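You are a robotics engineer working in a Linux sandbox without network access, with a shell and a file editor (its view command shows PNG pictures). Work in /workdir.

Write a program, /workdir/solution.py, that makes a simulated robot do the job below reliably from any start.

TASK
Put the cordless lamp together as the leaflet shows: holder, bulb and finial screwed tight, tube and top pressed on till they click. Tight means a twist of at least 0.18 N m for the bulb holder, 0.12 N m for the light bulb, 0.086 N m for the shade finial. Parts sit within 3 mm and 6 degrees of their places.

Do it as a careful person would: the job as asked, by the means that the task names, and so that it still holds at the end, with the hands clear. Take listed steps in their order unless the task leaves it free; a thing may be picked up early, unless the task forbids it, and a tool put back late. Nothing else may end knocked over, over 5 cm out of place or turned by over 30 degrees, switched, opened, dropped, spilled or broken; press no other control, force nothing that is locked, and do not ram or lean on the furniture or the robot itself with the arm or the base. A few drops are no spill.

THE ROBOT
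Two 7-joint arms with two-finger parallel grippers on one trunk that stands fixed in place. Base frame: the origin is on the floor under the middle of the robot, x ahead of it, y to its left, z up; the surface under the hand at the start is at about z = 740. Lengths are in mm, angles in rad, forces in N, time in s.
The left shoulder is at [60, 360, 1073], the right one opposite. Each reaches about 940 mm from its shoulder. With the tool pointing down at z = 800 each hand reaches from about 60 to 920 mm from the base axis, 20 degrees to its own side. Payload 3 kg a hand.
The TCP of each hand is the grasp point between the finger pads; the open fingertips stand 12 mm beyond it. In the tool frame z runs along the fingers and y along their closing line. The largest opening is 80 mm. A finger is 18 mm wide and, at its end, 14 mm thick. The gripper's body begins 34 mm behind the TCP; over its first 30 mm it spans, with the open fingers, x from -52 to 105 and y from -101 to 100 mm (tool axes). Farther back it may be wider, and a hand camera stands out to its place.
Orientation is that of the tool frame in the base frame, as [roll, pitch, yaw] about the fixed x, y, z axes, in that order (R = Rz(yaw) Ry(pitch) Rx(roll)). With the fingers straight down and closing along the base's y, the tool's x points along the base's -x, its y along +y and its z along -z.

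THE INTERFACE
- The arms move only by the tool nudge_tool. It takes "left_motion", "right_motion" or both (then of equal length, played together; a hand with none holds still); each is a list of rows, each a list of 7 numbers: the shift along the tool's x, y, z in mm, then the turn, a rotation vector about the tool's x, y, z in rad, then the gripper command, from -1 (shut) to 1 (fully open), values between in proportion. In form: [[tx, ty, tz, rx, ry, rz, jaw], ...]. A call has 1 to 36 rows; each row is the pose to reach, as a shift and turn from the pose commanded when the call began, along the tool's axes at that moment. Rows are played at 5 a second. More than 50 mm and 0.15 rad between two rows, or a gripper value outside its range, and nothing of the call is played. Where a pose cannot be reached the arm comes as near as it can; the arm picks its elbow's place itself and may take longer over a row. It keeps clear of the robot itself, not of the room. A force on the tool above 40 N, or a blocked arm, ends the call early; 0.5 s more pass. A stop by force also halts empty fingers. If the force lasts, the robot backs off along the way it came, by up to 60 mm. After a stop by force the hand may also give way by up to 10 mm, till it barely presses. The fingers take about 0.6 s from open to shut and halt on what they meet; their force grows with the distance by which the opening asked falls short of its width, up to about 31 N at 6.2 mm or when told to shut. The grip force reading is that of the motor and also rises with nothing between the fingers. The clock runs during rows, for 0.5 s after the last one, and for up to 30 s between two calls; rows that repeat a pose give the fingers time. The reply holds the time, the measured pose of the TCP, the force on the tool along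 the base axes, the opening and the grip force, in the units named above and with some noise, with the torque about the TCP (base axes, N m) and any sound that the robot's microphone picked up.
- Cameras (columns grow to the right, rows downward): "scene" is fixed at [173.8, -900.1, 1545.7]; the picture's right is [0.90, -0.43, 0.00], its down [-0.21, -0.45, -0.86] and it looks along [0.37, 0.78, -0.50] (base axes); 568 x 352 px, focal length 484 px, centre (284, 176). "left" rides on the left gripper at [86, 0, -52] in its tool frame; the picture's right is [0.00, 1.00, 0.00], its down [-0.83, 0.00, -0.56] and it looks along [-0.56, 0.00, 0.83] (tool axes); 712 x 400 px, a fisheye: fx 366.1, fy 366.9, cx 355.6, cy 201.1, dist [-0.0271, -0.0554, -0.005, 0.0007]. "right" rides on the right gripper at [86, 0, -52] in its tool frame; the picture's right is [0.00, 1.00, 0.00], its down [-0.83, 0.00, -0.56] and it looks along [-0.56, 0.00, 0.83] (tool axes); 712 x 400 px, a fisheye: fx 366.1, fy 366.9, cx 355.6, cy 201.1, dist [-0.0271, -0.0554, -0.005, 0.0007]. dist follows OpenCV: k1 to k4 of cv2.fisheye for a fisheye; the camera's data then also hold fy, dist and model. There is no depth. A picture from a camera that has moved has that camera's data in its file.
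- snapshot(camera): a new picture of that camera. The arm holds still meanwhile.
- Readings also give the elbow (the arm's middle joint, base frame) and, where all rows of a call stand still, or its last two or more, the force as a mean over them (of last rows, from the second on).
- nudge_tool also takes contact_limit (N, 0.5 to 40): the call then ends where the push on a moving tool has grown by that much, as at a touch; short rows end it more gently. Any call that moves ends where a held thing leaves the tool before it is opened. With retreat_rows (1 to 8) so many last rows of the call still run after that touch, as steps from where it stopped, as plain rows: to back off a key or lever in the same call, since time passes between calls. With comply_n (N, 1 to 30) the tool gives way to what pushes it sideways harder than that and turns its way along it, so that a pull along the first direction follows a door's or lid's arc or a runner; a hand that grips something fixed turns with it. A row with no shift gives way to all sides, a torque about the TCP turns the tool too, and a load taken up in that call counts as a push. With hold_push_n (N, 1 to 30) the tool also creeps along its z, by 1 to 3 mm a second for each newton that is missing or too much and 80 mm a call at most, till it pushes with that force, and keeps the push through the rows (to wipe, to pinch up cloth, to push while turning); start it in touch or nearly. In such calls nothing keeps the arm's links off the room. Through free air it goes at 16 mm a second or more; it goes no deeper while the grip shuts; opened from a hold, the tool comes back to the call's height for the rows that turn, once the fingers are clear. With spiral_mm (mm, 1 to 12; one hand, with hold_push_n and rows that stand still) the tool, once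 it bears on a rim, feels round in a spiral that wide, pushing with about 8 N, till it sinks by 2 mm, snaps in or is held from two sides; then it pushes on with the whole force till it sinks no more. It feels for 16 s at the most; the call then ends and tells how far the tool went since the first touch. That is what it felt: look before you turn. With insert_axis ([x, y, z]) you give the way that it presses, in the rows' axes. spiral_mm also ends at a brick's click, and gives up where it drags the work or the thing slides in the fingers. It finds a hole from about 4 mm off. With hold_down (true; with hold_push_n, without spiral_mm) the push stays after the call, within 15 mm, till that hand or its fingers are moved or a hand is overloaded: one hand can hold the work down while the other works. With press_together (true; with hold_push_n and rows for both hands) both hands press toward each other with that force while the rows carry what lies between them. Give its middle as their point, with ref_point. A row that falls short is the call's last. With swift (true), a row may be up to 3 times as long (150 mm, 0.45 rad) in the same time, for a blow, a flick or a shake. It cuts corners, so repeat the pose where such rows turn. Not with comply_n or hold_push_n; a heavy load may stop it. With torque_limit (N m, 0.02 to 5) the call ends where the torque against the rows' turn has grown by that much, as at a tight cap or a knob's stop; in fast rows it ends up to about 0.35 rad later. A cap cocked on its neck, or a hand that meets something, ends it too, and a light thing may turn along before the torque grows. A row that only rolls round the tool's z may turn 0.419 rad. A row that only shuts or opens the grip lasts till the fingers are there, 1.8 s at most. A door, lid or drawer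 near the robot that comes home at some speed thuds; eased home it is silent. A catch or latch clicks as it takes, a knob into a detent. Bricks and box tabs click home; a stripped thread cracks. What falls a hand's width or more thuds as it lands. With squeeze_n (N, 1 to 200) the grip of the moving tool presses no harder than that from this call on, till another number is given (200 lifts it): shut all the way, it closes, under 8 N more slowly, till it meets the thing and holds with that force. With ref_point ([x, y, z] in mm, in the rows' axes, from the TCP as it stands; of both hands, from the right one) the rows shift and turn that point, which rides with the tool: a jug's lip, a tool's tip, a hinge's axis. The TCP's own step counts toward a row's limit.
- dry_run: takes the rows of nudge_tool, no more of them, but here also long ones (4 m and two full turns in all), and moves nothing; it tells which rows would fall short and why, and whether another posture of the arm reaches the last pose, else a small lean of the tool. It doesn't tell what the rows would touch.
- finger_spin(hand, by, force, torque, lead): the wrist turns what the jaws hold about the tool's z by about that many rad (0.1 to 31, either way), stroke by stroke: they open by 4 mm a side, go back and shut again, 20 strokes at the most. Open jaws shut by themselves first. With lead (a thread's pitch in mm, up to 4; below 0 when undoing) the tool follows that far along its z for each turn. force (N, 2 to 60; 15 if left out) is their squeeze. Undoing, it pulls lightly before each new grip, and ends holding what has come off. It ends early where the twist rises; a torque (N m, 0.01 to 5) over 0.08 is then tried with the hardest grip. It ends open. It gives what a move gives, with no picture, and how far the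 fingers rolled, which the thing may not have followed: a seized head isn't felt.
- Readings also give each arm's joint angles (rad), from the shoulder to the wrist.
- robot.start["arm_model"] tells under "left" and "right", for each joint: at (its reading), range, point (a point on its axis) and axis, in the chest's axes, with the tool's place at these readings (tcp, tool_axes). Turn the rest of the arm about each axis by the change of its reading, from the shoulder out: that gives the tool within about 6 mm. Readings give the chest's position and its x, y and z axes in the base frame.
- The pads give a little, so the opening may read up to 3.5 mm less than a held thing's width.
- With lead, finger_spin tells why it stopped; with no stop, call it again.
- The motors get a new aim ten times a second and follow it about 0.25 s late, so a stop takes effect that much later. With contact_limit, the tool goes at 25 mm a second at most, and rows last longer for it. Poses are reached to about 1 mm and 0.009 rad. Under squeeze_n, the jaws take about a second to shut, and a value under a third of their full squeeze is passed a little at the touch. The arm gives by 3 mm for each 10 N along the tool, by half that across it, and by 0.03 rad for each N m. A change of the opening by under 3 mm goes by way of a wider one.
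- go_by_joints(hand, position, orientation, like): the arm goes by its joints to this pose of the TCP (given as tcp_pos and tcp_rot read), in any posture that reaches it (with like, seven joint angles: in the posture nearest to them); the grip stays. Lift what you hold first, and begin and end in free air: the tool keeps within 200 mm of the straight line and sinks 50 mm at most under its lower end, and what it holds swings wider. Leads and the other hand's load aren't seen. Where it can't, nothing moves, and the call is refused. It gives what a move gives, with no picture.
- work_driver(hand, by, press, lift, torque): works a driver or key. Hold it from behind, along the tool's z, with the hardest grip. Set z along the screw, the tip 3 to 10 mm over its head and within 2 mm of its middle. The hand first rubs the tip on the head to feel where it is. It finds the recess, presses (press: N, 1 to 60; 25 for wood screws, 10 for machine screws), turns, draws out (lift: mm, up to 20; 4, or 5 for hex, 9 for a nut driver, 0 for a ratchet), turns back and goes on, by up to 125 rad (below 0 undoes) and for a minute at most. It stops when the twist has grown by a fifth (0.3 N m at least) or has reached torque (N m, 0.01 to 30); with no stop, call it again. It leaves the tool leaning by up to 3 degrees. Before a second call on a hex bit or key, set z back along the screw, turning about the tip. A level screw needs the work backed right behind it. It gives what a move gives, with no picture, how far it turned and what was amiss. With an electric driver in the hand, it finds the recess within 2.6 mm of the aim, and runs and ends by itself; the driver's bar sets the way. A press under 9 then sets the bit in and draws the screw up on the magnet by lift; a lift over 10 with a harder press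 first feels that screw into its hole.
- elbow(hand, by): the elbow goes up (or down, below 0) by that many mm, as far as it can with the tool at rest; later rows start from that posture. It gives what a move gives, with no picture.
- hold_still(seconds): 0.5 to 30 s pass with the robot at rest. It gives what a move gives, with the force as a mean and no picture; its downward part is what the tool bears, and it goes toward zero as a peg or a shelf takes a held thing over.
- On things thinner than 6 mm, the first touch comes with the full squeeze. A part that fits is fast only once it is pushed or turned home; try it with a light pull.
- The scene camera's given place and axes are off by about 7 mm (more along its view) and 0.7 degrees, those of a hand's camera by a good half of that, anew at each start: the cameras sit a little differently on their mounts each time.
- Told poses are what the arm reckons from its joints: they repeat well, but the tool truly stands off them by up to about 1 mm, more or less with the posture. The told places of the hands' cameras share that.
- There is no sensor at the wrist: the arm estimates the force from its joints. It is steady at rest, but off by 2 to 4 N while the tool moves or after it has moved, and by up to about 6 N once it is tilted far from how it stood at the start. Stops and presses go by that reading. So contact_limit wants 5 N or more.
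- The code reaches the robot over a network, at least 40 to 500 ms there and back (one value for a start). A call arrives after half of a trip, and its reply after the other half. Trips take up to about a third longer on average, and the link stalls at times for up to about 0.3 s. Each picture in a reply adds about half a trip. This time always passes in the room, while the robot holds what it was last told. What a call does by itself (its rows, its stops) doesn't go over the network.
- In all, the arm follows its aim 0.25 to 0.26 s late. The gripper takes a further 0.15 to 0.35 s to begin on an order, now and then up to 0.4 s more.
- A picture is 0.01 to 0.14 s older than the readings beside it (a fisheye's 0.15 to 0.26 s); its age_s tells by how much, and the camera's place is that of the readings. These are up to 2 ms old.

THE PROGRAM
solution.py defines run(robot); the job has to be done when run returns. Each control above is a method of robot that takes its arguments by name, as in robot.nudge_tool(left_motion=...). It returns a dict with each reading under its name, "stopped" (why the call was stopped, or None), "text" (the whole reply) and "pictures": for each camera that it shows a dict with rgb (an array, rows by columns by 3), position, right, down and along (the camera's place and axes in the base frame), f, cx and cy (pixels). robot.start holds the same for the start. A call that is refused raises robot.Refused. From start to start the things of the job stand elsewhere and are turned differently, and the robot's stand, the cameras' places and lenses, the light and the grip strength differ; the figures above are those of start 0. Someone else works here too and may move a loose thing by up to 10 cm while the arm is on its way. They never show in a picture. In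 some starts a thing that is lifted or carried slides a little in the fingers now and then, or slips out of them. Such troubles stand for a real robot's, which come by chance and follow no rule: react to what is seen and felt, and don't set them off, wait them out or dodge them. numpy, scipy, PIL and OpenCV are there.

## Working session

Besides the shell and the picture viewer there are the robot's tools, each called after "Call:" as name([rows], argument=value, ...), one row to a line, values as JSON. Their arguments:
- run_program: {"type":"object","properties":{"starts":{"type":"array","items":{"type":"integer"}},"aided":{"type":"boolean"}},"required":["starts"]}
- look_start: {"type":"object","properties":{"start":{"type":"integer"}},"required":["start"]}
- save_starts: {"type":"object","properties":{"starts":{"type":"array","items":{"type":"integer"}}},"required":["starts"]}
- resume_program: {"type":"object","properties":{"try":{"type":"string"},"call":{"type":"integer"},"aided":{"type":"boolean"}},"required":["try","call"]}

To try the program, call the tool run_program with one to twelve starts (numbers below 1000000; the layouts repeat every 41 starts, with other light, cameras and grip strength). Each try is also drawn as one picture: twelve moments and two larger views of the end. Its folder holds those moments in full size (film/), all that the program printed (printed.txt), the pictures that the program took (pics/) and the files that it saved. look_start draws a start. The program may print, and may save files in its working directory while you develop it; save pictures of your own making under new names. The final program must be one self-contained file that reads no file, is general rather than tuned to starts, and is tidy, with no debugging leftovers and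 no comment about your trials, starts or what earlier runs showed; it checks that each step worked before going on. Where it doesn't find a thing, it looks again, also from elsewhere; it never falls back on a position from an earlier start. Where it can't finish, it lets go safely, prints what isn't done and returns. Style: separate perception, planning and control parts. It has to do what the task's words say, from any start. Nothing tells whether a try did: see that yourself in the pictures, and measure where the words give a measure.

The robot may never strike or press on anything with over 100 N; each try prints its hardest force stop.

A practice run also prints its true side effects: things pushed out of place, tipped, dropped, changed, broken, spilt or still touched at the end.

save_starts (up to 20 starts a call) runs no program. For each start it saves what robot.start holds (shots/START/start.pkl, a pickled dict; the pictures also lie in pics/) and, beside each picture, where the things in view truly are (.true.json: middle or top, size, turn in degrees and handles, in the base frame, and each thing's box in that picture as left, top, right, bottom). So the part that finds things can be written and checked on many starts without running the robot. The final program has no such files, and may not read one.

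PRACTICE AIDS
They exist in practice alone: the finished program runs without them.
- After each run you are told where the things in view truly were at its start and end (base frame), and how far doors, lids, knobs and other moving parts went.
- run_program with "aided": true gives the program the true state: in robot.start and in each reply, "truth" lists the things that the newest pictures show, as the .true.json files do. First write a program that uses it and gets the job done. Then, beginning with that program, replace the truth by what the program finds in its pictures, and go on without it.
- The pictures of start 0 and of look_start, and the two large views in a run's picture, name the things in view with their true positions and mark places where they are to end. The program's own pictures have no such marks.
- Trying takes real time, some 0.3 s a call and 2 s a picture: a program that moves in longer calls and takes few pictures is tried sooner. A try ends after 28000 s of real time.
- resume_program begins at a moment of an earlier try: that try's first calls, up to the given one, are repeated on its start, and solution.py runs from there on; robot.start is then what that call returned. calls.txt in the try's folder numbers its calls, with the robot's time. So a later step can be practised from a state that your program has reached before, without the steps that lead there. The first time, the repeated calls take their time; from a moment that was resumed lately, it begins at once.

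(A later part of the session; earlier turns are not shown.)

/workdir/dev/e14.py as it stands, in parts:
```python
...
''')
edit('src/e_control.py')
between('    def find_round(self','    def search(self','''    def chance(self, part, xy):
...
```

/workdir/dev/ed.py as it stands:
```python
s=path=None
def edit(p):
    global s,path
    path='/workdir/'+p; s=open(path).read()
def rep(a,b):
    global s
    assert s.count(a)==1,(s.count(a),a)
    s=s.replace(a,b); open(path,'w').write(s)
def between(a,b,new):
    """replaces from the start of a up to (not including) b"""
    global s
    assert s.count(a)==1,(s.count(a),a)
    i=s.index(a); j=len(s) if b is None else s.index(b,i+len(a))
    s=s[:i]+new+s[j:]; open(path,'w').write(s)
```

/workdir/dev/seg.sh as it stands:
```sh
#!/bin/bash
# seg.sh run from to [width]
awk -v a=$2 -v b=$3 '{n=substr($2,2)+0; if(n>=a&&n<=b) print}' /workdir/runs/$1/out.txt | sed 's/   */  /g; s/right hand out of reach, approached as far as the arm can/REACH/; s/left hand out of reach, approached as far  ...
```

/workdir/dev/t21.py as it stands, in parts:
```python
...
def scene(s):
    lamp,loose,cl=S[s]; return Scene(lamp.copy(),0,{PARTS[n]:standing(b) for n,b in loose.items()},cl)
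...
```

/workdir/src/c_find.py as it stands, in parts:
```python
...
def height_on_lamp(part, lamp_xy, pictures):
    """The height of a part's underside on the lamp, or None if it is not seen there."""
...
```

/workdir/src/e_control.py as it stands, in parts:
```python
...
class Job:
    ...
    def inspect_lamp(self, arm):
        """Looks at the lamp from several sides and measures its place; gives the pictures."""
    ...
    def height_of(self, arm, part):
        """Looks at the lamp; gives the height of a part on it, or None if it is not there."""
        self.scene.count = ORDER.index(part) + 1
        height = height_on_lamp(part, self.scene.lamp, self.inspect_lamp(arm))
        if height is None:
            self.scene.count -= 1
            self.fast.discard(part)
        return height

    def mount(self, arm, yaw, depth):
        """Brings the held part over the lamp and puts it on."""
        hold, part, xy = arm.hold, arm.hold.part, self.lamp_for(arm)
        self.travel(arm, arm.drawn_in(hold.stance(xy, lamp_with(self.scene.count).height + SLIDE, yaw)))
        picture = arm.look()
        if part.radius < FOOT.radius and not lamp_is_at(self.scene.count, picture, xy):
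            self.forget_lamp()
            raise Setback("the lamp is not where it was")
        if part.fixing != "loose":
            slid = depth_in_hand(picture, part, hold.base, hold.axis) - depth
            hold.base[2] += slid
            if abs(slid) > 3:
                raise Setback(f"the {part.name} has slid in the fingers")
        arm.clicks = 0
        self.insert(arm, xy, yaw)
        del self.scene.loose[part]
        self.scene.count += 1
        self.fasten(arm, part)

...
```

```bash
cd /workdir && python3 dev/brief.py 026; n=$(grep -n "> install light bulb" runs/026_start57/out.txt | head -1 | cut -d: -f1); sed -n "$((n-28)),$((n+62))p" runs/026_start57/out.txt | sed 's/   */  /g' | cut -c1-210
```

```text
== 026_start42
    foot(r c3.4 shift) disc(l c2.1 t-16) [search#74]
   !! #80 ! install Slipped the seat disc has slipped out
    disc(l c2.1 t-16) vase(l c1.8 t-16) ring(l c1.8 t-16) bead(r c0.7) dish(r c0.0) [search#191]
   !! #197 ! install Setback the gallery dish was not where it had been
    dish(r c0.3) holder(l c3.0 shift) holder(r c0.0) [spiral#261] bulb(r c0.0) tube(r c1.9) top(r c0.0) shade(r c1.0 t-8) finial(r c0.1) | end 1020.1 s elbow y 377 j3 0.32 swings 13
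== 026_start45
    disc(l c0.9) vase(l c0.1) ring(l c0.3) bead(r c2.9 t16) dish(l c0.0) holder(l c0.0) bulb(l c0.1) tube(l c0.0) top(r c5.2 t16 shift) top(r c0.3) shade(r c0.0) finial(r c0.0) | end 968.4 s elbow y 377 j3 0.61 swings 19
== 026_start53
    disc(l c0.2) vase(l c0.3) [spiral#81] ring(l c0.1) bead(r c2.0 t-16) dish(l c0.4) [spiral#164]
   !! #174 ! install Setback the gallery dish did not go on
    dish(l c0.1) holder(l c0.0) tube(l c3.1 shift) bulb(l c4.5 t-8 shift) bulb(l c0.0) tube(l c0.0) top(l c0.0) shade(r c7.9 t-30 shift) shade(l c0.0) finial(r c5.7 t-16 shift) finial(l c0.0) | end 1090.0 s elbow y 381 j3 0.61 swings 23
== 026_start54
    disc(l c0.7) vase(l c0.0) ring(l c0.8 t-8) bead(r c0.0) dish(l c0.0) holder(l c0.0) [spiral#193] bulb(r c0.1) tube(r c0.4) top(r c0.8) shade(r c0.0) finial(l c0.0) | end 1018.4 s elbow y 376 j3 0.62 swings 20
== 026_start55
    disc(l c0.4) vase(l c0.0) ring(l c0.3) bead(l c0.0) dish(l c1.0) holder(l c0.2) bulb(l c0.3) tube(l c0.0) top(l c0.1) shade(r c1.5 t-16) finial(l c0.0) | end 910.1 s elbow y 410 j3 0.64 swings 15
== 026_start56
    disc(l c0.2) vase(l c0.1) ring(l c0.1) bead(l c0.2) dish(l c0.7) holder(l c0.0) bulb(l c0.1) tube(r c0.8) top(l c0.3) shade(r c0.0) finial(r c0.4) | end 1056.7 s elbow y 377 j3 0.64 swings 19
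== 026_start57
    disc(r c0.3) vase(l c0.0) ring(l c0.0) bead(l c0.0) dish(l c0.0) holder(l c6.4 t-23 shift) holder(l c0.0) bulb(l c0.0) [spiral#226] [search#239]
   !! #306 ! install Stuck the light bulb is nowhere to be seen
    | end 683.3 s elbow y 434 j3 0.66 swings 21
== 026_start58
    disc(l c0.1) [search#48]
   !! #54 ! install Setback the seat disc was not where it had been
    disc(l c0.2) vase(l c2.9) ring(l c0.6) bead(l c0.0) dish(l c0.1) holder(l c0.0) bulb(l c0.1) tube(l c0.1) top(l c0.0) shade(r c1.5 t-16) finial(l c0.0) | end 963.1 s elbow y 405 j3 0.63 swings 16
== 026_start59
    disc(l c0.5) vase(l c0.0) ring(l c0.1) bead(r c0.3) dish(l c1.1) tube(l c3.0 shift) holder(l c0.3) bulb(l c0.0) tube(l c0.0) top(r c0.1) shade(r c0.0) finial(r c0.3) | end 1058.0 s elbow y 375 j3 0.65 swings 21
== 026_start60
    finial(l c7.5 t-23 shift) disc(r c0.2) vase(l c0.5) ring(r c0.3) bead(l c0.5) dish(l c0.9) holder(l c0.6) bulb(r c0.4) tube(r c0.0) top(r c0.2) [spiral#322] shade(r c0.0) finial(r c0.0) | end 946.6 s elbow y 376 j3 0.96 swings 18
 304.2 #188  = take  -> 0.16 
 304.2 #188  > mount left -0.53 0.16
 304.2 #188  = find_lamp 5 [2] [678.1  -0.5] -> [678.  -0.4] TRUTH [678.0, 0.0] z[740.0, 892.0] tilt0
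 308.2 #189  . l 15  [677.9  -0.4 940.9] F [1.2, 1.6, 1.0] w 26.5 35.3 j0.40,0.65,0.16 e248  
 308.2 #190  = depth_in_hand bulb holder [ 0.2 -0.  25.8] [ 0.  0. -1.] -> 0.19 TRUTH [677.0, 0.0] z[915.0, 947.0] tilt0
 308.2 #190  > insert left [678.  -0.4] -0.53
 309.8 #191  . l 3 {'contact_limit': 8.0} [678.7  -0.4 926.2] F [0.9, 1.0, -0.6] w 26.5 35.7 j0.40,0.67,0.16 e246  
 310.9 #192  . l 2  [678.5  -0.3 925.9] F [0.7, 1.2, -0.2] w 26.5 35.5 j0.40,0.67,0.16 e246  
 313.6 #193  . l 12 {'contact_limit': 6.0} [678.5  -0.3 912.5] F [2.5, -1.4, 1.1] w 26.5 35.4 j0.41,0.69,0.16 e244 STOP:stopped in row 11 (left hand): the force on the tool changed by as muc 
 314.9 #194  . l 3 {'contact_limit': 6.0} [678.4  -0.3 912.5] F [3.6, -1.8, 5.6] w 26.5 35.1 j0.41,0.69,0.15 e244  
 314.9 #194  > fasten left bulb holder
 356.4 #195  . l finger_spin {'by': 12.566370614359172, 'force': 20, 'torque': 0.22499999999999998, 'lead': 1.3} [678.2  0.1 910.4] F [1.3, -0.9, -1.1] w 41.7 0.0 j0.03,0.81,0.66 e300  ['fingers rolled: 12.566'
 392.9 #196  . l finger_spin {'by': 12.566370614359172, 'force': 20, 'torque': 0.22499999999999998, 'lead': 1.3} [678.2  -0.2 909.2] F [0.2, 0.2, 2.0] w 41.3 0.0 j0.13,0.76,0.52 e285 STOP:the twist at the wrist
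 405.4 #197  . l finger_spin {'by': 1.0, 'force': 20, 'torque': 0.288, 'lead': 1.3} [678.3  -0.1 909.1] F [0.0, 1.7, 0.5] w 42.5 0.0 j0.12,0.76,0.53 e286 STOP:the twist at the wrist rose to the torque asked for
 406.6 #198  . l 1  [678.3  -0.1 909. ] F [0.0, 1.6, 0.5] w 50.5 0.0 j0.12,0.76,0.53 e286  
 408.1 #199  . l 4  [678.5  0.4 949.9] F [0.5, -0.4, -0.6] w 50.5 0.0 j0.11,0.71,0.55 e288  
 409.6 #200  . l 1  [678.4  0.3 949.8] F [0.5, -0.3, -0.4] w 79.6 0.1 j0.11,0.71,0.55 e288  
 409.6 #200  > height_of left bulb holder
 409.6 #200  > inspect_lamp left
 410.7 #201  . l 2  [678.4  0.2 980.7] F [-0.2, -0.2, 3.0] w 79.6 0.1 j0.11,0.68,0.56 e289  
 412.4 #202  . l go_by_joints  [678.2  0.  980.1] F [-0.8, -0.5, 1.5] w 79.6 0.1 j0.48,0.60,0.05 e241  
 415.9 #203  . l 14  [669.1  63.  958.8] F [-1.6, -1.1, -0.2] w 79.6 0.0 j0.62,0.51,-0.20 e242  
 420.2 #205  . l 17  [618.3 -23.6 958. ] F [0.4, -0.9, 0.8] w 79.6 0.0 j0.98,0.55,-0.45 e189  
 420.2 #206  = find_lamp 6 [2] [678.1  -0.5] -> [677.5  0.1] TRUTH [678.0, 0.0] z[740.0, 892.0] tilt0
 420.2 #206  = inspect_lamp  -> [2] TRUTH [678.0, 0.0] z[740.0, 892.0] tilt0
 420.2 #206  = height_on_lamp bulb holder [678.1  -0.5] [2] -> 141.62 TRUTH [678.0, 0.0] z[882.0, 914.0] tilt0
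 420.2 #206  = height_of  -> 141.62 TRUTH [678.0, 0.0] z[882.0, 914.0] tilt0
 420.2 #206  = install  -> True TRUTH [678.0, 0.0] z[882.0, 914.0] tilt0
 420.2 #206  > install light bulb
 420.2 #207  .dry every row is in reach
 420.2 #207  > carry_out plan(light bulb left c0.0 <[ 456.5 -112.6  782. ] y-50 t0> -> None y-30 t0)
 420.2 #207  > take plan(light bulb left c0.0 <[ 456.5 -112.6  782. ] y-50 t0> -> None y-30 t0)
 422.7 #208  . l 2  [618.6 -23.3 988.3] F [-0.3, -1.5, 0.1] w 79.6 0.1 j0.98,0.51,-0.46 e198  
 424.3 #209  . l go_by_joints  [618.3 -23.9 988.4] F [-0.4, 0.5, 0.1] w 79.6 0.1 j0.59,0.47,0.01 e237  
 427.6 #210  . l 13  [ 456.7 -112.5  900.4] F [1.2, -0.3, 1.0] w 79.6 0.0 j0.64,0.43,0.25 e221  
 427.6 #210  > sighted left light bulb <[ 456.5 -112.6  740. ] lean 0 head 0> 12
 427.6 #211  = sighted  -> <[ 456.6 -113.6  740. ] lean 0 head 0> TRUTH [456.0, -113.0] z[740.0, 801.0] tilt0
 429.1 #212  . l 3  [ 456.6 -113.5  830.4] F [-1.2, 0.1, -0.4] w 79.6 0.0 j0.66,0.57,0.22 e199  
 429.1 #212  > sighted left light bulb <[ 456.6 -113.6  740. ] lean 0 head 0> 5
 429.1 #213  = sighted  -> <[ 456.4 -113.2  740. ] lean 0 head 0> TRUTH [456.0, -113.0] z[740.0, 801.0] tilt0
 431.0 #214  . l 2  [ 456.9 -113.3  820.4] F [-0.3, -0.1, 0.7] w 57.5 0.0 j0.67,0.59,0.21 e197  
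 432.0 #215  . l 2  [ 456.9 -113.3  820.4] F [-0.4, -0.1, 0.6] w 57.5 0.0 j0.67,0.59,0.21 e197  
 433.1 #216  . l 2  [ 456.  -112.8  821.3] F [-0.5, -0.6, 0.5] w 57.5 0.1 j0.66,0.58,0.22 e198  
 435.3 #217  . l 7 {'contact_limit': 8.0} [ 456.4 -112.7  782.3] F [-0.8, -0.5, 0.0] w 57.5 0.2 j0.67,0.67,0.20 e186  
 436.9 #218  . l 1  [ 456.5 -113.4  782. ] F [-1.0, -0.2, -0.6] w 32.8 36.3 j0.68,0.67,0.19 e185  
 436.9 #219  = depth_in_hand light bulb [ 0.3  0.  42. ] [ 0.  0. -1.] -> -0.71 TRUTH [457.0, -113.0] z[740.0, 801.0] tilt0
 436.9 #219  = take  -> -0.71 
 436.9 #219  > mount left -0.53 -0.71
 436.9 #219  = find_lamp 6 [2] [677.5  0.1] -> [677.5  0. ] TRUTH [678.0, 0.0] z[740.0, 892.0] tilt0
 440.6 #220  . l 13  [677.9  -0.5 976.9] F [-1.8, -0.5, 0.3] w 32.5 34.2 j0.43,0.61,0.12 e246  
 440.6 #221  = depth_in_hand light bulb [ 0.3  0.  42. ] [ 0.  0. -1.] -> 2.11 TRUTH [679.0, -1.0] z[930.0, 993.0] tilt3
 440.6 #221  > insert left [677.5  0. ] -0.53
 442.1 #222  . l 3 {'contact_limit': 8.0} [677.9  -0.2 966. ] F [-1.7, -0.8, 1.5] w 32.5 34.1 j0.43,0.62,0.12 e245  
 443.1 #223  . l 2  [677.9  -0.2 965.9] F [-1.8, -0.8, 1.4] w 32.5 34.6 j0.43,0.62,0.12 e245  
 445.8 #224  . l 11 {'contact_limit': 6.0} [678.3  0.7 956.7] F [-1.2, 0.3, 1.2] w 32.5 34.6 j0.43,0.63,0.12 e245 STOP:stopped in row 10 (left hand): the force on the tool changed by as muc 
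 447.4 #225  . l 5 {'contact_limit': 6.0} [678.2  0.7 956.6] F [-1.0, 0.6, 1.1] w 32.5 34.6 j0.43,0.63,0.12 e245 STOP:stopped in row 4 (left hand): the force on the tool changed by as much 
 464.8 #226  . l 6 {'hold_push_n': 8, 'spiral_mm': 4} [679.5  -0.1 954.8] F [-6.4, -3.2, 9.6] w 32.5 34.4 j0.43,0.64,0.12 e244  ['the left tool went since the first touch: [2.4, 0.2, 0.9]']
 465.7 #227  . l 1  [680.  0.4 955. ] F [-4.0, -3.9, 0.6] w 32.5 34.4 j0.43,0.64,0.12 e244  
 465.7 #227  > fasten left light bulb
 509.3 #228  . l finger_spin {'by': 12.566370614359172, 'force': 20, 'torque': 0.15, 'lead': 2.8} [691.  9.1 949.4] F [-0.9, -0.5, 2.4] w 50.7 0.0 j0.03,0.76,0.64 e301  ['fingers rolled: 12.566', 'strokes: 5']
 535.5 #229  . l finger_spin {'by': 12.566370614359172, 'force': 20, 'torque': 0.15, 'lead': 2.8} [691.3  9.3 947.9] F [0.3, -1.4, -0.3] w 50.2 0.2 j0.11,0.73,0.53 e289 STOP:the twist at the wrist rose to the t
 549.0 #230  . l finger_spin {'by': 1.0, 'force': 20, 'torque': 0.192, 'lead': 2.8} [691.7  9.3 948.1] F [1.1, -2.1, -1.2] w 51.2 0.1 j0.10,0.73,0.55 e291 STOP:the twist at the wrist rose to the torque asked fo
 550.3 #231  . l 1  [691.7  9.2 948. ] F [0.5, -1.9, -0.8] w 57.1 0.1 j0.11,0.74,0.54 e289  
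 551.8 #232  . l 4  [691.  9.1 999.7] F [-0.2, -1.6, -0.3] w 57.1 0.0 j0.10,0.69,0.56 e289  
 553.0 #233  . l 1  [691.  9.1 999.8] F [-0.1, -1.5, -0.5] w 80.1 0.1 j0.10,0.69,0.56 e289  
 553.0 #233  > height_of left light bulb
 553.0 #233  > inspect_lamp left
 554.1 #234  . l 2  [ 691.2  9.  1029.9] F [-0.5, -0.3, -0.2] w 80.1 0.1 j0.11,0.67,0.57 e288  
 555.8 #235  . l go_by_joints  [ 691.4  9.2 1029.7] F [-0.7, 0.0, -0.5] w 80.1 0.1 j0.45,0.59,0.08 e247  
 559.4 #236  . l 15  [ 667.8  63.6 1008. ] F [-1.8, -0.8, 0.9] w 80.1 0.0 j0.60,0.45,-0.17 e253  
 563.8 #238  . l 17  [ 618.1  -23.  1007.3] F [-0.2, 0.0, 1.0] w 80.1 0.1 j0.93,0.48,-0.40 e208  
 563.8 #239  = find_lamp 7 [2] [677.5  0.1] -> [690.9  9.3] TRUTH [691.0, 9.0] z[740.0, 892.0] tilt0
 563.8 #239  = inspect_lamp  -> [2] TRUTH [691.0, 9.0] z[740.0, 892.0] tilt0
 563.8 #239  = height_on_lamp light bulb [677.5  0.1] [2] -> None TRUTH [691.0, 9.0] z[901.0, 962.0] tilt0
 563.8 #239  > search light bulb
 563.8 #239  > survey 
 565.1 #240  . l 2  [ 617.8  -23.1 1038.1] F [-1.2, -0.3, 0.9] w 80.1 0.0 j0.93,0.45,-0.40 e214  
 567.7 #241  . l go_by_joints  [ 399.9  300.  1090.2] F [-1.3, -0.9, 0.5] w 80.1 0.1 j0.17,-0.60,0.00 e378  
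 569.0 #242  . l 3  [ 400.2  299.7 1060.3] F [-1.1, 0.4, -0.3] w 80.1 0.0 j0.17,-0.57,0.00 e377  
 572.3 #244  . l 12  [ 640.  129.4 1059.6] F [-1.9, -0.4, -0.2] w 80.1 0.1 j0.18,0.24,0.21 e315  
 577.2 #246  . l 20  [ 640.2  329.8 1060.2] F [-0.5, -0.4, 1.0] w 80.1 0.0 j-0.15,0.11,0.21 e360  
 580.6 #248  . l 13  [ 639.8  280.1 1060.2] F [-0.7, 0.2, 1.3] w 80.1 0.0 j-0.05,0.04,0.20 e348  
 582.0 #250  . l 2  [ 639.6  279.5 1090.4] F [0.4, 0.3, 0.6] w 80.1 0.0 j-0.05,0.01,0.20 e347  
 583.6 #251  . l go_by_joints  [ 520.1  150.1 1090.4] F [-0.6, -0.9, 0.5] w 80.1 0.0 j0.40,-0.14,0.03 e343  
 584.8 #252  . l 3  [ 519.8  149.9 1059.2] F [-0.7, -1.0, -1.0] w 80.1 0.0 j0.39,-0.11,0.03 e340  
 586.3 #254  . l 2  [ 519.7  149.9 1090.2] F [-0.8, -0.7, 0.8] w 80.1 0.0 j0.39,-0.14,0.04 e342  
 588.1 #255  . l go_by_joints  [ 399.9  330.2 1089.9] F [0.6, -0.6, 1.8] w 80.1 0.1 j0.09,-0.67,0.00 e371  
 589.4 #256  . l 3  [ 399.8  329.1 1059.7] F [-0.1, 0.1, 0.8] w 80.1 0.1 j0.09,-0.65,0.00 e371  
 590.5 #257  . r 2  [ 359.8 -479.6 1089.8] F [0.0, 0.2, 0.2] w 79.9 0.1 j-0.37,-0.74,-0.01 e-305  
 592.3 #258  . r go_by_joints  [ 399.8 -300.  1089.9] F [-0.1, -1.2, -0.6] w 79.9 0.1 j0.16,-0.60,0.01 e-376  
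 593.6 #259  . r 3  [ 400.1 -299.8 1060.2] F [0.3, -1.2, 0.8] w 79.9 0.0 j0.16,-0.57,0.01 e-375  
```

```bash
cd /workdir/dev && cat > e16.py <<'E'
from ed import *
edit('src/e_control.py')
rep('''        height = height_on_lamp(part, self.scene.lamp, self.inspect_lamp(arm))
''','''        pictures = self.inspect_lamp(arm)
        height = height_on_lamp(part, self.scene.lamp, pictures)
''')
rep('if abs(slid) > 3:','if abs(slid) > 2:')
E
python3 e16.py; ./seg.sh 026_start53 146 166 230;  ./seg.sh 026_start53 76 84 230
```

```text
 251.6 #146  . l 13  [708.2 161.1 936.6] F [-0.3, 1.1, 0.2] w 79.8 0.1 j0.23,0.53,0.08 e300  
 255.9 #148  . l 17  [671.4  68.1 936.8] F [-0.7, 0.5, -0.6] w 79.8 0.0 j0.59,0.54,-0.17 e243  
 255.9 #149  = find_lamp 4 [2] [727.6 101.1] -> [727.1 100.1] TRUTH [728.0, 100.0] z[740.0, 892.0] tilt0
 255.9 #149  = inspect_lamp  -> [2] TRUTH [728.0, 100.0] z[740.0, 892.0] tilt0
 255.9 #149  > take plan(gallery dish left c0.4 <[600.2 285.  754. ] y22 t0> -> None y-21 t0)
 258.9 #150  . l 10  [600.  285.2 853.4] F [-0.4, 0.6, -0.9] w 79.8 0.1 j0.40,0.36,-0.25 e307  
 258.9 #150  > sighted left gallery dish <[600.2 285.  740. ] lean 0 head 0> 12
 258.9 #151  = sighted  -> <[599.4 285.4 740. ] lean 0 head 0> TRUTH [601.0, 285.0] z[740.0, 754.0] tilt0
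 260.4 #152  . l 3  [599.  285.3 783.5] F [-1.0, 1.6, -0.8] w 79.8 0.0 j0.35,0.52,-0.19 e296  
 260.4 #152  > sighted left gallery dish <[599.4 285.4 740. ] lean 0 head 0> 5
 260.4 #153  = sighted  -> <[600.6 285.9 740. ] lean 0 head 0> TRUTH [601.0, 285.0] z[740.0, 754.0] tilt0
 261.8 #154  . l 2  [600.2 286.  772.8] F [-0.7, 1.0, -1.9] w 79.8 0.0 j0.34,0.55,-0.18 e295  
 263.3 #155  . l 4 {'contact_limit': 8.0} [599.9 285.7 754.2] F [0.5, 0.5, 0.7] w 79.8 0.0 j0.33,0.60,-0.17 e293  
 265.2 #156  . l 1  [600.1 285.8 754.1] F [0.1, 0.5, 0.5] w 57.3 39.1 j0.33,0.60,-0.17 e293  
 265.2 #157  = depth_in_hand gallery dish [-0.5 -0.  14.1] [ 0.  0. -1.] -> 0.30 TRUTH [601.0, 286.0] z[740.0, 754.0] tilt0
 265.2 #157  = take  -> 0.30 
 265.2 #157  > mount left -0.37 0.30
 265.2 #157  = find_lamp 4 [2] [727.1 100.1] -> [727.2 100.1] TRUTH [728.0, 100.0] z[740.0, 892.0] tilt0
 268.7 #158  . l 12  [726.7  99.3 927.6] F [0.3, 1.4, -1.9] w 57.0 38.5 j0.43,0.66,-0.07 e258  
 268.7 #159  > insert left [727.2 100.1] -0.37
 270.2 #160  . l 3 {'contact_limit': 8.0} [726.7 100.6 913.3] F [0.6, 1.4, 0.1] w 57.0 38.1 j0.43,0.68,-0.07 e256  
 271.3 #161  . l 2  [726.6 100.6 913.5] F [0.9, 1.5, 0.2] w 57.0 38.3 j0.43,0.68,-0.07 e256  
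 274.8 #162  . l 17 {'contact_limit': 6.0} [726.8 100.  898.6] F [-0.8, 2.0, -0.3] w 57.0 38.4 j0.42,0.70,-0.07 e255 STOP: 14 (left hand):  changed by as muc 
 276.2 #163  . l 7 {'contact_limit': 6.0} [727.  99.8 898.6] F [-1.1, 0.6, -0.6] w 57.0 38.4 j0.42,0.70,-0.07 e254 STOP: 4 (left hand):  changed by as much 
 283.1 #164  . l 6 {'hold_push_n': 8, 'spiral_mm': 4} [726.3 100.1 898.6] F [2.8, 0.6, 0.4] w 57.0 38.7 j0.42,0.69,-0.07 e256 STOP: 6 (left hand): it sank and bears again, or is held from ['the left tool went since the first touch
 283.1 #164  ! insert Setback the gallery dish did not go on
 283.1 #164  ! mount Setback the gallery dish did not go on
 283.1 #164  > put_aside left
 283.1 #165  .dry every row is in reach
 283.1 #165  > set_down left [520. 240.] -0.26 0.00
 284.6 #166  . l 3  [725.6 100.  962.1] F [-0.9, 0.9, 0.2] w 57.0 38.3 j0.42,0.61,-0.06 e263  
 123.7 #76  > insert left [727.7  99.8] -0.37
 125.2 #77  . l 3 {'contact_limit': 8.0} [728.2  99.7 924.8] F [-0.3, 0.9, -1.2] w 54.7 38.7 j0.38,0.67,-0.01 e264  
 126.3 #78  . l 2  [728.1  99.8 925. ] F [-0.1, 1.1, -1.7] w 54.7 38.9 j0.38,0.67,-0.01 e264  
 128.8 #79  . l 36 {'contact_limit': 6.0} [727.2  99.7 916. ] F [-0.6, 0.4, -0.1] w 54.7 38.7 j0.38,0.68,-0.01 e263 STOP: 9 (left hand):  changed by as much 
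 130.2 #80  . l 36 {'contact_limit': 6.0} [727.2  99.8 915.8] F [-0.1, 0.7, -0.5] w 54.7 38.4 j0.38,0.68,-0.01 e263 STOP: 4 (left hand):  changed by as much 
 135.7 #81  . l 6 {'hold_push_n': 8, 'spiral_mm': 4} [726.9 100.  858.2] F [0.1, -0.1, -0.3] w 54.7 38.5 j0.38,0.76,-0.01 e258 STOP: 6 (left hand): it sank and bears again, or is held from ['the left tool went since the first touc
 135.7 #81  > fasten left pear vase
 137.1 #82  . l 1  [726.9 100.  858.2] F [-0.3, 0.0, -0.2] w 79.8 0.0 j0.38,0.76,-0.01 e258  
 138.7 #83  . l 5  [727.  100.1 928.8] F [0.5, -0.1, -0.4] w 79.8 0.1 j0.38,0.66,-0.01 e266  
 139.6 #84  . l 1  [727.  100.1 928.6] F [0.5, 0.1, -0.4] w 79.8 0.0 j0.38,0.66,-0.01 e266  
 139.6 #84  > height_of left pear vase
 139.6 #84  > inspect_lamp left
```

```bash
cd /workdir; ls; ls dev src runs | head -150; wc -l src/*
```

```text
dev
pics
runs
shots
solution.py
src
src_015
src_020
src_024
start0
view
dev:
base.py
brief.py
build.py
clut.png
clut2.png
core.py
data.py
e1.py
e10.py
e11.py
e12.py
e13.py
e14.py
e15.py
e16.py
e2.py
e3.py
e4.py
e5.py
e6.py
e7.py
e8.py
e9.py
ed.py
exp_dry.py
exp_elbow.py
exp_fall.py
exp_over.py
exp_survey.py
fall.sh
falls.py
hooks.py
ins.py
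lay.png
layouts.pkl
layouts.py
montage.py
mounts.pkl
prof.py
prof2.py
r1.pkl
r2.pkl
rect.py
rl.py
s1.txt
s2.txt
scenes015.pkl
seg.sh
sheet.py
sim.py
slides.py
t1.py
t10.py
t11.py
t12.py
t13.py
t14.py
t15.py
t16.py
t17.py
t18.py
t19.py
t2.py
t20.py
t21.py
t22.py
t23.py
t24.py
t25.py
t26.py
t27.py
t28.py
t29.py
t3.py
t30.py
t31.py
t32.py
t33.py
t34.py
t35.py
t36.py
t37.py
t38.py
t4.py
t40.py
t41.py
t5.py
t6.py
t7.py
t8.py
t9.py
x.png

runs:
002_start13
003_start13
004_start13
005_start13
006_start13
007_start13
008_start13
009_start13
010_start13
011_start0
011_start1
011_start2
011_start3
011_start4
011_start5
011_start6
011_start7
011_start8
011_start9
012_start10
012_start11
012_start12
012_start14
012_start15
012_start16
012_start17
012_start18
012_start19
012_start41
012_start42
012_start43
013_start13
014_start13
014_start3
015_start0
015_start1
015_start10
015_start11
015_start2
015_start3
015_start4
015_start5
015_start6
015_start7
015_start8
015_start9
016_start3
017_start3
018_start7
019_start1
019_start11
019_start12
019_start2
019_start3
019_start5
  158 src/a_parts.py
  273 src/b_percep.py
  265 src/c_find.py
  474 src/d_plan.py
  617 src/e_control.py
 1787 total
```

```bash
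cd /workdir; cat src/a_parts.py; cat src/b_percep.py
```

```text
"""Puts the cordless lamp together with two arms and their hand cameras.

Lengths are in mm, angles in rad, places in the robot's base frame. The file has four parts:
the catalogue of the lamp's parts, perception, planning and control.
"""
import contextlib
import functools
import itertools
from dataclasses import dataclass, field, replace

import cv2
import numpy as np
from scipy import ndimage, optimize
from scipy.spatial.transform import Rotation

TABLE = 740.0
UP = np.array([0.0, 0.0, 1.0])
SIDES = ("left", "right")


def unit(v):
    return v / (np.linalg.norm(v, axis=-1, keepdims=True) + 1e-12)


def turned(vector):
    return Rotation.from_rotvec(vector).as_matrix()


def frame_about(axis):
    """Three orthonormal rows, the last of which is the axis."""
    first = unit(np.cross([0.0, 1.0, 0.0] if abs(axis[1]) < 0.9 else [1.0, 0.0, 0.0], axis))
    return np.array([first, np.cross(axis, first), axis])


def wrapped(angle):
    return (angle + np.pi) % (2 * np.pi) - np.pi


def ramp(value, zero_at, one_at):
    return np.clip((value - zero_at) / (one_at - zero_at), 0.0, 1.0)


# ======================================================================================
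# The lamp's parts
# ======================================================================================

@dataclass(eq=False)
class Part:
    """A body of revolution. Its own heights count from its underside, along its axis."""
    name: str
    colour: str
    solids: list            # convex pieces from the bottom up, each a list of (radius, height)
    rims: list = ()         # circles inside the outline: (radius, height, +1 on top or -1 underneath)
    mark: tuple = None      # the patch by which it is spotted: colour, height, radius
    leans: tuple = (90,)    # the angles in degrees at which it can lie after a fall
    grip: float = 0.0       # the height at which it is gripped
    width: float = 0.0      # what the gripper reads when it holds it there
    fixing: str = "loose"   # loose, screw or click
    brink: float = 0.0      # heights of its underside over the table: where it bears if it misses its hole,
    lands: float = 0.0      # how far it is lowered,
    seat: float = 0.0       # and where it sits in the finished lamp
    pitch: float = 0.0      # of its thread
    tight: float = 0.0      # the twist in N m that counts as tight

    def __post_init__(self):
        self.solids = [np.array(solid, float) for solid in self.solids]
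        self.profile = np.vstack(self.solids)
        self.radius, self.height = self.profile.max(axis=0)
        levels = np.arange(0.25, self.height, 0.5)
        radii = np.max([np.interp(levels, solid[:, 1], solid[:, 0], 0, 0) for solid in self.solids], axis=0)
        self.middle = float(np.average(levels, weights=radii ** 2))
        tops = {levels[radii > radius - 5].max() + 0.5: radius for radius in np.arange(self.radius, 0, -5)[::-1]}
        self.terraces = [(radius, top) for top, radius in tops.items()]       # cylinders that together hold it
        self.flat = self.height < self.radius
        self.mark = self.mark or (self.colour, self.middle, self.radius)

    def extent(self, height, angle):
        """How far it reaches from a point of its axis, in a direction at that angle to the axis."""
        radii, heights = self.profile.T
        return float(np.max(radii * abs(np.sin(angle)) + (heights - height) * np.cos(angle)))

    def rest_height(self, lean):
        """The height of its middle over the table when its axis leans by that much."""
        return self.extent(self.middle, np.pi - lean)


FOOT = Part("lamp foot", "brass", [[(61, 0), (61, 9), (55, 13), (40, 18), (20, 22)], [(4.8, 22), (4.4, 152)]],
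            leans=(), grip=126, width=9)
SEAT = Part("seat disc", "brass", [[(26.9, 0), (26.9, 8.4), (24, 10.5), (12, 13)]], [(6.1, 13, 1), (6.1, 0, -1)],
            leans=(90, 180), grip=14, width=52, brink=152.5, lands=108, seat=22)
VASE = Part("pear vase", "teal", [[(19, 0), (25, 7), (27.2, 17), (24.6, 30), (19, 45), (13.6, 57)]],
            [(5.4, 57, 1), (5.4, 0, -1)], leans=(46, 108, 180), grip=25, width=55.5, brink=152.5, lands=98, seat=35)
RING = Part("spacer ring", "brass", [[(16.4, 0), (16.4, 10), (15.5, 11)]], [(6.1, 11, 1), (6.1, 0, -1)],
            grip=14, width=32.4, brink=152.5, lands=108, seat=93)
BEAD = Part("round bead", "blue", [[(11, 0), (16, 5), (19, 11), (19.8, 17), (19, 23), (16, 29), (11, 34)]],
            [(5.3, 33, 1), (5.3, 1, -1)], leans=(48, 67, 90), grip=17, width=40, brink=152.5, lands=106, seat=104)
DISH = Part("gallery dish", "brass", [[(28.6, 0), (28.9, 13.3)]], [(5.8, 3.6, 1), (5.8, 0, -1)],
            leans=(90, 180), grip=14, width=58, brink=152.5, lands=138, seat=138)
HOLDER = Part("bulb holder", "black", [[(13.5, 0), (13.5, 31)]], [(7, 31, 1), (5, 0, -1)], leans=(90, 180),
              grip=26, width=27, fixing="screw", brink=152.5, lands=146, seat=142, pitch=1.3, tight=0.18)
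BULB = Part("light bulb", "white",
            [[(6.2, 0), (6.2, 12)], [(9.7, 12), (14.7, 22), (17.3, 33), (17.3, 43), (14.4, 52), (9, 58), (1, 61)]],
            mark=("bright", 54, 13), leans=(76, 92),
            grip=42, width=33, fixing="screw", brink=174, lands=168, seat=161.3, pitch=2.8, tight=0.12)
TUBE = Part("opal tube", "white", [[(25, 0), (25, 89.5)]], [(21.2, 89.5, 1), (21.2, 0, -1)], mark=("dark", 89.5, 18),
            grip=75, width=49.2, fixing="click", brink=151.5, lands=143, seat=142)
TOP = Part("studded top", "brass",
           [[(20.7, 0), (20.7, 6.5)], [(25.6, 6.5), (25.6, 13.3), (23.5, 16.5)], [(2.7, 16.5), (2.7, 43.5)]],
           leans=(128, 180), grip=15, width=50.6, fixing="click", brink=232, lands=226, seat=225)
SHADE = Part("lamp shade", "beige", [[(85, 0), (65.8, 99.5)], [(11.1, 90), (11.1, 107.7)]],
             [(62.8, 99.5, 1), (3.8, 107.7, 1)], mark=("brass", 106, 13), leans=(),
             grip=110, width=21, brink=179, lands=152, seat=152)
FINIAL = Part("shade finial", "brass", [[(11.4, 0), (11.5, 13), (8.8, 20), (4.5, 25), (1, 27.6)]], [(3, 0, -1)],
              grip=18, width=23, fixing="screw", brink=269.3, lands=266.3, seat=260, pitch=1.0, tight=0.086)
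ORDER = (SEAT, VASE, RING, BEAD, DISH, HOLDER, BULB, TUBE, TOP, SHADE, FINIAL)


@functools.cache
def lamp_with(count):
    """The shape of the lamp once so many parts are on its foot."""
    base, rod = FOOT.solids
    solids = [base] + [solid + [0, part.seat] for part in ORDER[:count] for solid in part.solids]
    if HOLDER not in ORDER[:count]:
        solids.append(np.maximum(rod, [0, solids[-1][-1, 1]]))
    return Part("lamp", "brass", solids, mark=FOOT.mark)


@dataclass
class Pose:
    """Where a part is: the middle of its underside, and its axis."""
    base: np.ndarray
    axis: np.ndarray = field(default_factory=UP.copy)

    def at(self, height):
        return self.base + height * self.axis

    @property
    def lean(self):
        return float(np.arccos(np.clip(self.axis[2], -1.0, 1.0)))

    @property
    def lies(self):
        """Whether it is on its side: neither upright nor upside down."""
        return 0 < self.lean < 3

    @property
    def heading(self):
        return float(np.arctan2(self.axis[1], self.axis[0]))


def standing(xy, height=0.0):
    return Pose(np.array([xy[0], xy[1], TABLE + height]))


def resting(part, xy, heading, lean):
    """The pose of a part that rests on the table with its middle over xy."""
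    axis = np.array([np.sin(lean) * np.cos(heading), np.sin(lean) * np.sin(heading), np.cos(lean)])
    return Pose(np.array([xy[0], xy[1], TABLE + part.rest_height(lean)]) - part.middle * axis, axis)


# ======================================================================================
# Perception
# ======================================================================================

def told_place(data):
    return np.array(data["position"], float), np.array([data["right"], data["down"], data["along"]], float)


class Lens:
    """What is learnt about one hand's camera: its error on the mount, and the table's tint."""

    def __init__(self, data, tcp, tool_axes):
        position, axes = told_place(data)
        self.tcp, self.tool_axes = axes @ (tcp - position), axes @ tool_axes
        self.mount = np.zeros(6)        # shift and turn; like the tool's place, in the camera's axes
        self.tint = None
        self.sightings = []             # bearings of things that stand still
        self.centred = []               # points seen midway between the fingers


class Picture:
    """A fisheye picture with its colour and edge measures."""

    def __init__(self, data, lens, opening):
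        self.lens, self.data = lens, data
        self.told = position, axes = told_place(data)
        self.tcp, self.tool_axes = position + lens.tcp @ axes, axes.T @ lens.tool_axes
        self.colour = self._colour_against_table(data["rgb"])
        self.edges = self._edge_tensor()
        self.usable = self._usable(opening)

    def _colour_against_table(self, rgb):
        """Log brightness, redness and blueness, each nought on the table."""
        red, green, blue = cv2.split(np.log(cv2.GaussianBlur(rgb.astype(np.float32), (0, 0), 0.8) + 8))
        colour = np.dstack([green, red - green, blue - green])
        rows, columns = green.shape
        usual = np.median(colour[rows // 12:rows * 2 // 3:3, columns // 5:-columns // 5:3], axis=(0, 1))
        if self.lens.tint is None:
            self.lens.tint = usual[1:]
        return colour - np.array([usual[0], *self.lens.tint], np.float32)

    def _edge_tensor(self):
        weighted = self.colour * np.array([1.0, 3.0, 1.2], np.float32)
        dx, dy = (cv2.Sobel(weighted, -1, *order, scale=0.125) for order in ((1, 0), (0, 1)))
        return np.dstack([(dx * dx - dy * dy).sum(axis=2), (2 * dx * dy).sum(axis=2)])

    def _usable(self, opening):
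        """1 where neither the lens's rim nor a finger is seen."""
        mask = np.zeros(self.colour.shape[:2], np.uint8)
        cv2.circle(mask, (round(self.data["cx"]), round(self.data["cy"])), round(0.93 * self.data["f"]), 1, -1)
        mask[:2], mask[-2:] = 0, 0
        for side in (-1, 1):
            corners = [(x, side * (opening / 2 + y), z) for x in (-10, 10)
                       for y, z in ((2, 12), (16, 12), (4, -34), (42, -34))]
            outline = cv2.convexHull(self.pixels(self.tcp + np.array(corners) @ self.tool_axes.T).astype(np.int32))
            cv2.fillPoly(mask, [outline], 0)
            cv2.polylines(mask, [outline], True, 0, 5)
        return mask

    @property
    def eye(self):
        return mounted(self.told, self.lens.mount)[0]

    def in_camera(self, points):
        eye, axes = mounted(self.told, self.lens.mount)
        return (points - eye) @ axes.T

    def pixels(self, points):
        x, y, z = np.moveaxis(self.in_camera(points), -1, 0)
        off_axis = np.hypot(x, y) + 1e-9
        angle = np.minimum(np.arctan2(off_axis, z), 1.3)
        scale = angle * np.polyval([*self.data["dist"][::-1], 1.0], angle * angle) / off_axis
        return np.stack([self.data["f"] * scale * x + self.data["cx"],
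                         self.data["fy"] * scale * y + self.data["cy"]], axis=-1)

    def likeness(self, name, colour=None):
        """How far each pixel looks like a material, from 0 to 1."""
        bright, red, blue = np.moveaxis(self.colour if colour is None else colour, -1, 0)
        if name == "brass":
            return np.maximum(ramp(blue, -0.4, -0.65) * ramp(red, -0.1, 0.0), 0.7 * ramp(bright, 0.3, 0.45))
        if name == "teal":
            return ramp(red, -0.2, -0.4)
        if name == "blue":
            return ramp(blue, 0.22, 0.4) * ramp(red, 0.1, 0.0)
        if name == "black":
            return ramp(bright, -0.6, -0.95) * ramp(abs(blue), 0.4, 0.25) * ramp(red, -0.2, -0.1)
        if name == "white":
            return np.maximum(ramp(red, 0.02, 0.05), ramp(bright, 0.2, 0.3)) * ramp(blue, -0.3, -0.2)
        if name == "bright":
            return ramp(bright, 0.0, 0.8) * ramp(blue, -0.3, -0.2)
        if name == "dark":
            return ramp(bright, 0.1, -0.7) * ramp(abs(blue), 0.5, 0.35) * ramp(red, -0.2, -0.1)
        if name == "paper":
            return ramp(bright + blue, -0.35, -0.1) * ramp(red, 0.03, 0.07)
        if name == "beige":
            return ramp(red, 0.02, 0.06) * ramp(blue, -0.06, -0.15) * ramp(blue, -0.7, -0.5)
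        return ramp(red, 0.055, 0.035) * ramp(red, -0.2, -0.12) * ramp(abs(blue), 0.28, 0.2) * ramp(bright, -0.9, -0.7)


def mounted(told, mount):
    """A camera's place and axes, from the told ones and the error of its mount."""
    position, axes = told
    return position + mount[:3] @ axes, cv2.Rodrigues(mount[3:])[0] @ axes


def sample(image, pixels):
    """The image's values at an array of pixels that has two dimensions."""
    return cv2.remap(image, pixels.astype(np.float32), None, cv2.INTER_LINEAR)


# ---- outlines ------------------------------------------------------------------------

CIRCLE = np.array([(np.cos(a), np.sin(a), 0.0) for a in np.linspace(0, 2 * np.pi, 64, endpoint=False)])


def surface_points(profile):
    """Points on the circles of a profile, in the part's own axes."""
    return (profile[:, 0, None, None] * CIRCLE + profile[:, 1, None, None] * UP).reshape(-1, 3)


def contour(part, pose, eye, spacing):
    """The lines of a part as seen from the eye, a point every `spacing` rad of view.

    Gives the points and their tangents, and for each whether it lies on the outer outline.
    """
    axes = frame_about(pose.axis)
    view = frame_about(unit(pose.at(part.height / 2) - eye))
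    eye_height = (eye - pose.base) @ pose.axis

    def flat(points):
        seen = (points - eye) @ view.T
        return (seen[:, :2] / np.maximum(seen[:, 2:], 1.0)).astype(np.float32)

    def loop_round(local):
        points = pose.base + local @ axes
        corners = points[cv2.convexHull(flat(points), returnPoints=False)[:, 0]]
        corners = np.vstack([corners, corners[:1]])
        run = np.r_[0, np.cumsum(np.linalg.norm(np.diff(unit(corners - eye), axis=0), axis=1))]
        stations = np.linspace(0, run[-1], max(8, int(run[-1] / spacing)), endpoint=False)
        ahead, behind = (np.column_stack([np.interp(stations + step, run, c, period=run[-1]) for c in corners.T])
                         for step in (spacing / 4, -spacing / 4))
        return (ahead + behind) / 2, unit(ahead - behind), flat(corners)

    def within(points, border):
        sides, to_points = np.diff(border, axis=0), flat(points)[:, None] - border[:-1]
        return (sides[:, 0] * to_points[..., 1] - sides[:, 1] * to_points[..., 0] >= 0).all(axis=1)

    loops = [loop_round(surface_points(solid)) for solid in part.solids]
    lines = []
    for i, (points, tangents, _) in enumerate(loops):
        shown, outer = np.ones(len(points), bool), np.ones(len(points), bool)
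        for j, (_, _, border) in enumerate(loops):
            if j != i:
                overlaps = within(points, border)
                outer &= ~overlaps
                if (j > i) == (eye_height > part.solids[max(i, j)][0, 1]):
                    shown &= ~overlaps
        lines.append((points[shown], tangents[shown], outer[shown]))
    for radius, height, face in part.rims:
        if face * (eye_height - height) > 0.35 * np.linalg.norm(eye - pose.base):
            points, tangents, _ = loop_round(surface_points(np.array([[radius, height]], float)))
            lines.append((points, tangents, np.zeros(len(points), bool)))
    return (np.concatenate(column) for column in zip(*lines))


class Trace:
    """A part's contour laid over a picture, with the picture's edges across it."""
    STEP = 0.5

    def __init__(self, picture, part, pose):
        self.picture, self.part, self.pose = picture, part, pose
        size = (part.radius + part.height / 2) / np.linalg.norm(pose.at(part.height / 2) - picture.eye)
        points, tangents, outer = contour(part, pose, picture.eye, np.clip(size / 12, 0.006, 0.014))
        pixels = picture.pixels(points)
        tangents = unit(picture.pixels(points + 0.2 * tangents) - pixels)
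        seen = sample(picture.usable, pixels[None])[0] > 0
        self.share = seen.mean()
        self.points, self.pixels, self.outer = points[seen], pixels[seen], outer[seen]
        self.normals = tangents[seen, ::-1] * [1, -1]

    def shift_by(self, pose):
        """How far each point moves across the contour when the part takes another pose."""
        swing = turned(np.cross(self.pose.axis, pose.axis))
        moved = pose.base + (self.points - self.pose.base) @ swing.T
        return ((self.picture.pixels(moved) - self.pixels) * self.normals).sum(axis=1)

    def edges_within(self, reach):
        """Offsets across the contour, and for each point and offset the strength of an edge that peaks there."""
        steps = int(reach / self.STEP) + 2
        offsets = np.arange(-steps, steps + 1) * self.STEP
        across = self.pixels[:, None] + offsets[:, None] * self.normals[:, None]
        along = self.normals[:, None, ::-1] * [1, -1]
        tensor = sum(sample(self.picture.edges, across + k * along) for k in (-1, 0, 1)) / 3
        nx, ny = self.normals.T[..., None]
        energy = tensor[..., 0] * (nx * nx - ny * ny) + tensor[..., 1] * 2 * nx * ny
        strength = ndimage.gaussian_filter1d(np.sqrt(np.maximum(energy, 0)), 1.0, axis=1)
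        peaks = strength >= ndimage.maximum_filter1d(strength, 5, axis=1)
        peaks[:, [0, -1]] = False
        alike = self.picture.likeness(self.part.colour, sample(self.picture.colour, across))
        leaves_part = ramp(ndimage.convolve1d(alike, [-1, 0, 0, 0, 0, 0, 0, 0, 1], axis=1, mode="nearest"), 0.0, 0.5)
        fitting = np.where(self.outer[:, None], 0.55 + 0.45 * leaves_part, 0.7)
        return offsets, peaks * fitting * strength ** 2 / (strength ** 2 + 0.03 ** 2)

    def nearest_edges(self, reach=2.5):
        offsets, strength = self.edges_within(reach)
        best = (strength * np.exp(-0.5 * (offsets / (0.6 * reach)) ** 2)).argmax(axis=1)
        return offsets[best], strength[np.arange(len(best)), best]

    def support(self):
        """How well the picture bears out the contour, from 0 to 1."""
        offset, strength = self.nearest_edges()
        return float(np.mean(strength * np.exp(-0.5 * (offset / 1.2) ** 2)))

    def shows_hole(self):
        """How much the brightness changes across the lines inside the outline, from 0 to 1."""
        pixels, normals = self.pixels[~self.outer], self.normals[~self.outer]
        if len(pixels) < 6:
            return 0.0
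        inside, outside = sample(self.picture.colour, np.array([pixels - 1.5 * normals, pixels + 1.5 * normals]))
        return float(min(1.0, abs(np.mean(outside[:, 0] - inside[:, 0]))))

    def stands_out(self):
        """How far the part's colour lies just inside the outline, and not just outside it."""
        pixels, normals = self.pixels[self.outer], self.normals[self.outer]
        if not len(pixels):
            return 0.0
        depth = max(3.0, 0.15 * np.linalg.norm(pixels - pixels.mean(axis=0), axis=1).min())
        colours = sample(self.picture.colour, np.array([pixels - depth * normals, pixels + depth * normals]))
        inside, outside = self.picture.likeness(self.part.colour, colours)
        return float(inside.mean() * (1 - 0.7 * outside.mean()))


def fit(pictures, part, pose_of, spans):
    """Lays a part's contour on the pictures' edges.

    pose_of turns a few numbers into a pose; each is searched within its span about nought.
    Gives the best numbers and the traces there, or None if too little of the part is in view.
    """
    spans = np.array(spans, float)
    values = np.zeros(len(spans))
    for attempt in range(5):
        traces = [Trace(picture, part, pose_of(values)) for picture in pictures]
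        traces = [trace for trace in traces if trace.share > 0.2]
        if not traces:
            return None
        if attempt == 4:
            return values, traces
        slopes = np.vstack([np.column_stack([100 * trace.shift_by(pose_of(values + step)) for step in np.diag(spans) / 100])
                            for trace in traces])
        if attempt < 2:
            values = values + spans * _best_on_grid(traces, slopes, 0.3 ** attempt)
        else:
            offset, strength = np.hstack([trace.nearest_edges() for trace in traces])
            weight = strength / (1 + (offset / 1.2) ** 2)
            normal = slopes.T @ (weight[:, None] * slopes) + 4 * np.eye(len(spans))
            values = values + spans * np.linalg.solve(normal, slopes.T @ (weight * offset) - 4 * values / spans)


def _best_on_grid(traces, slopes, share):
    """The step, as a share of the spans, that brings most contour points onto edges."""
    swings = share * np.percentile(abs(slopes), 90, axis=0)
    counts = np.clip(np.ceil(swings), 1, 30 if len(swings) < 3 else 9).astype(int)
    grid = np.array(list(itertools.product(*(np.linspace(-share, share, 2 * n + 1) for n in counts))))
    found = [trace.edges_within(swings.sum() + 3) for trace in traces]
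    offsets, strength = found[0][0], np.vstack([edges for _, edges in found])
    blur = max(1.0, 0.7 * (swings / counts).max()) / Trace.STEP
    taper = np.arange(-int(2 * blur), int(2 * blur) + 1)
    nearness = ndimage.grey_dilation(strength, structure=np.exp(-0.5 * (taper / blur) ** 2)[None] - 1)
    index = np.clip(np.rint((grid @ slopes.T - offsets[0]) / Trace.STEP).astype(int), 0, len(offsets) - 1)
    score = nearness[np.arange(len(slopes)), index].mean(axis=1)
    return grid[np.argmax(score - 0.02 * (grid ** 2).sum(axis=1) / share ** 2)]
```

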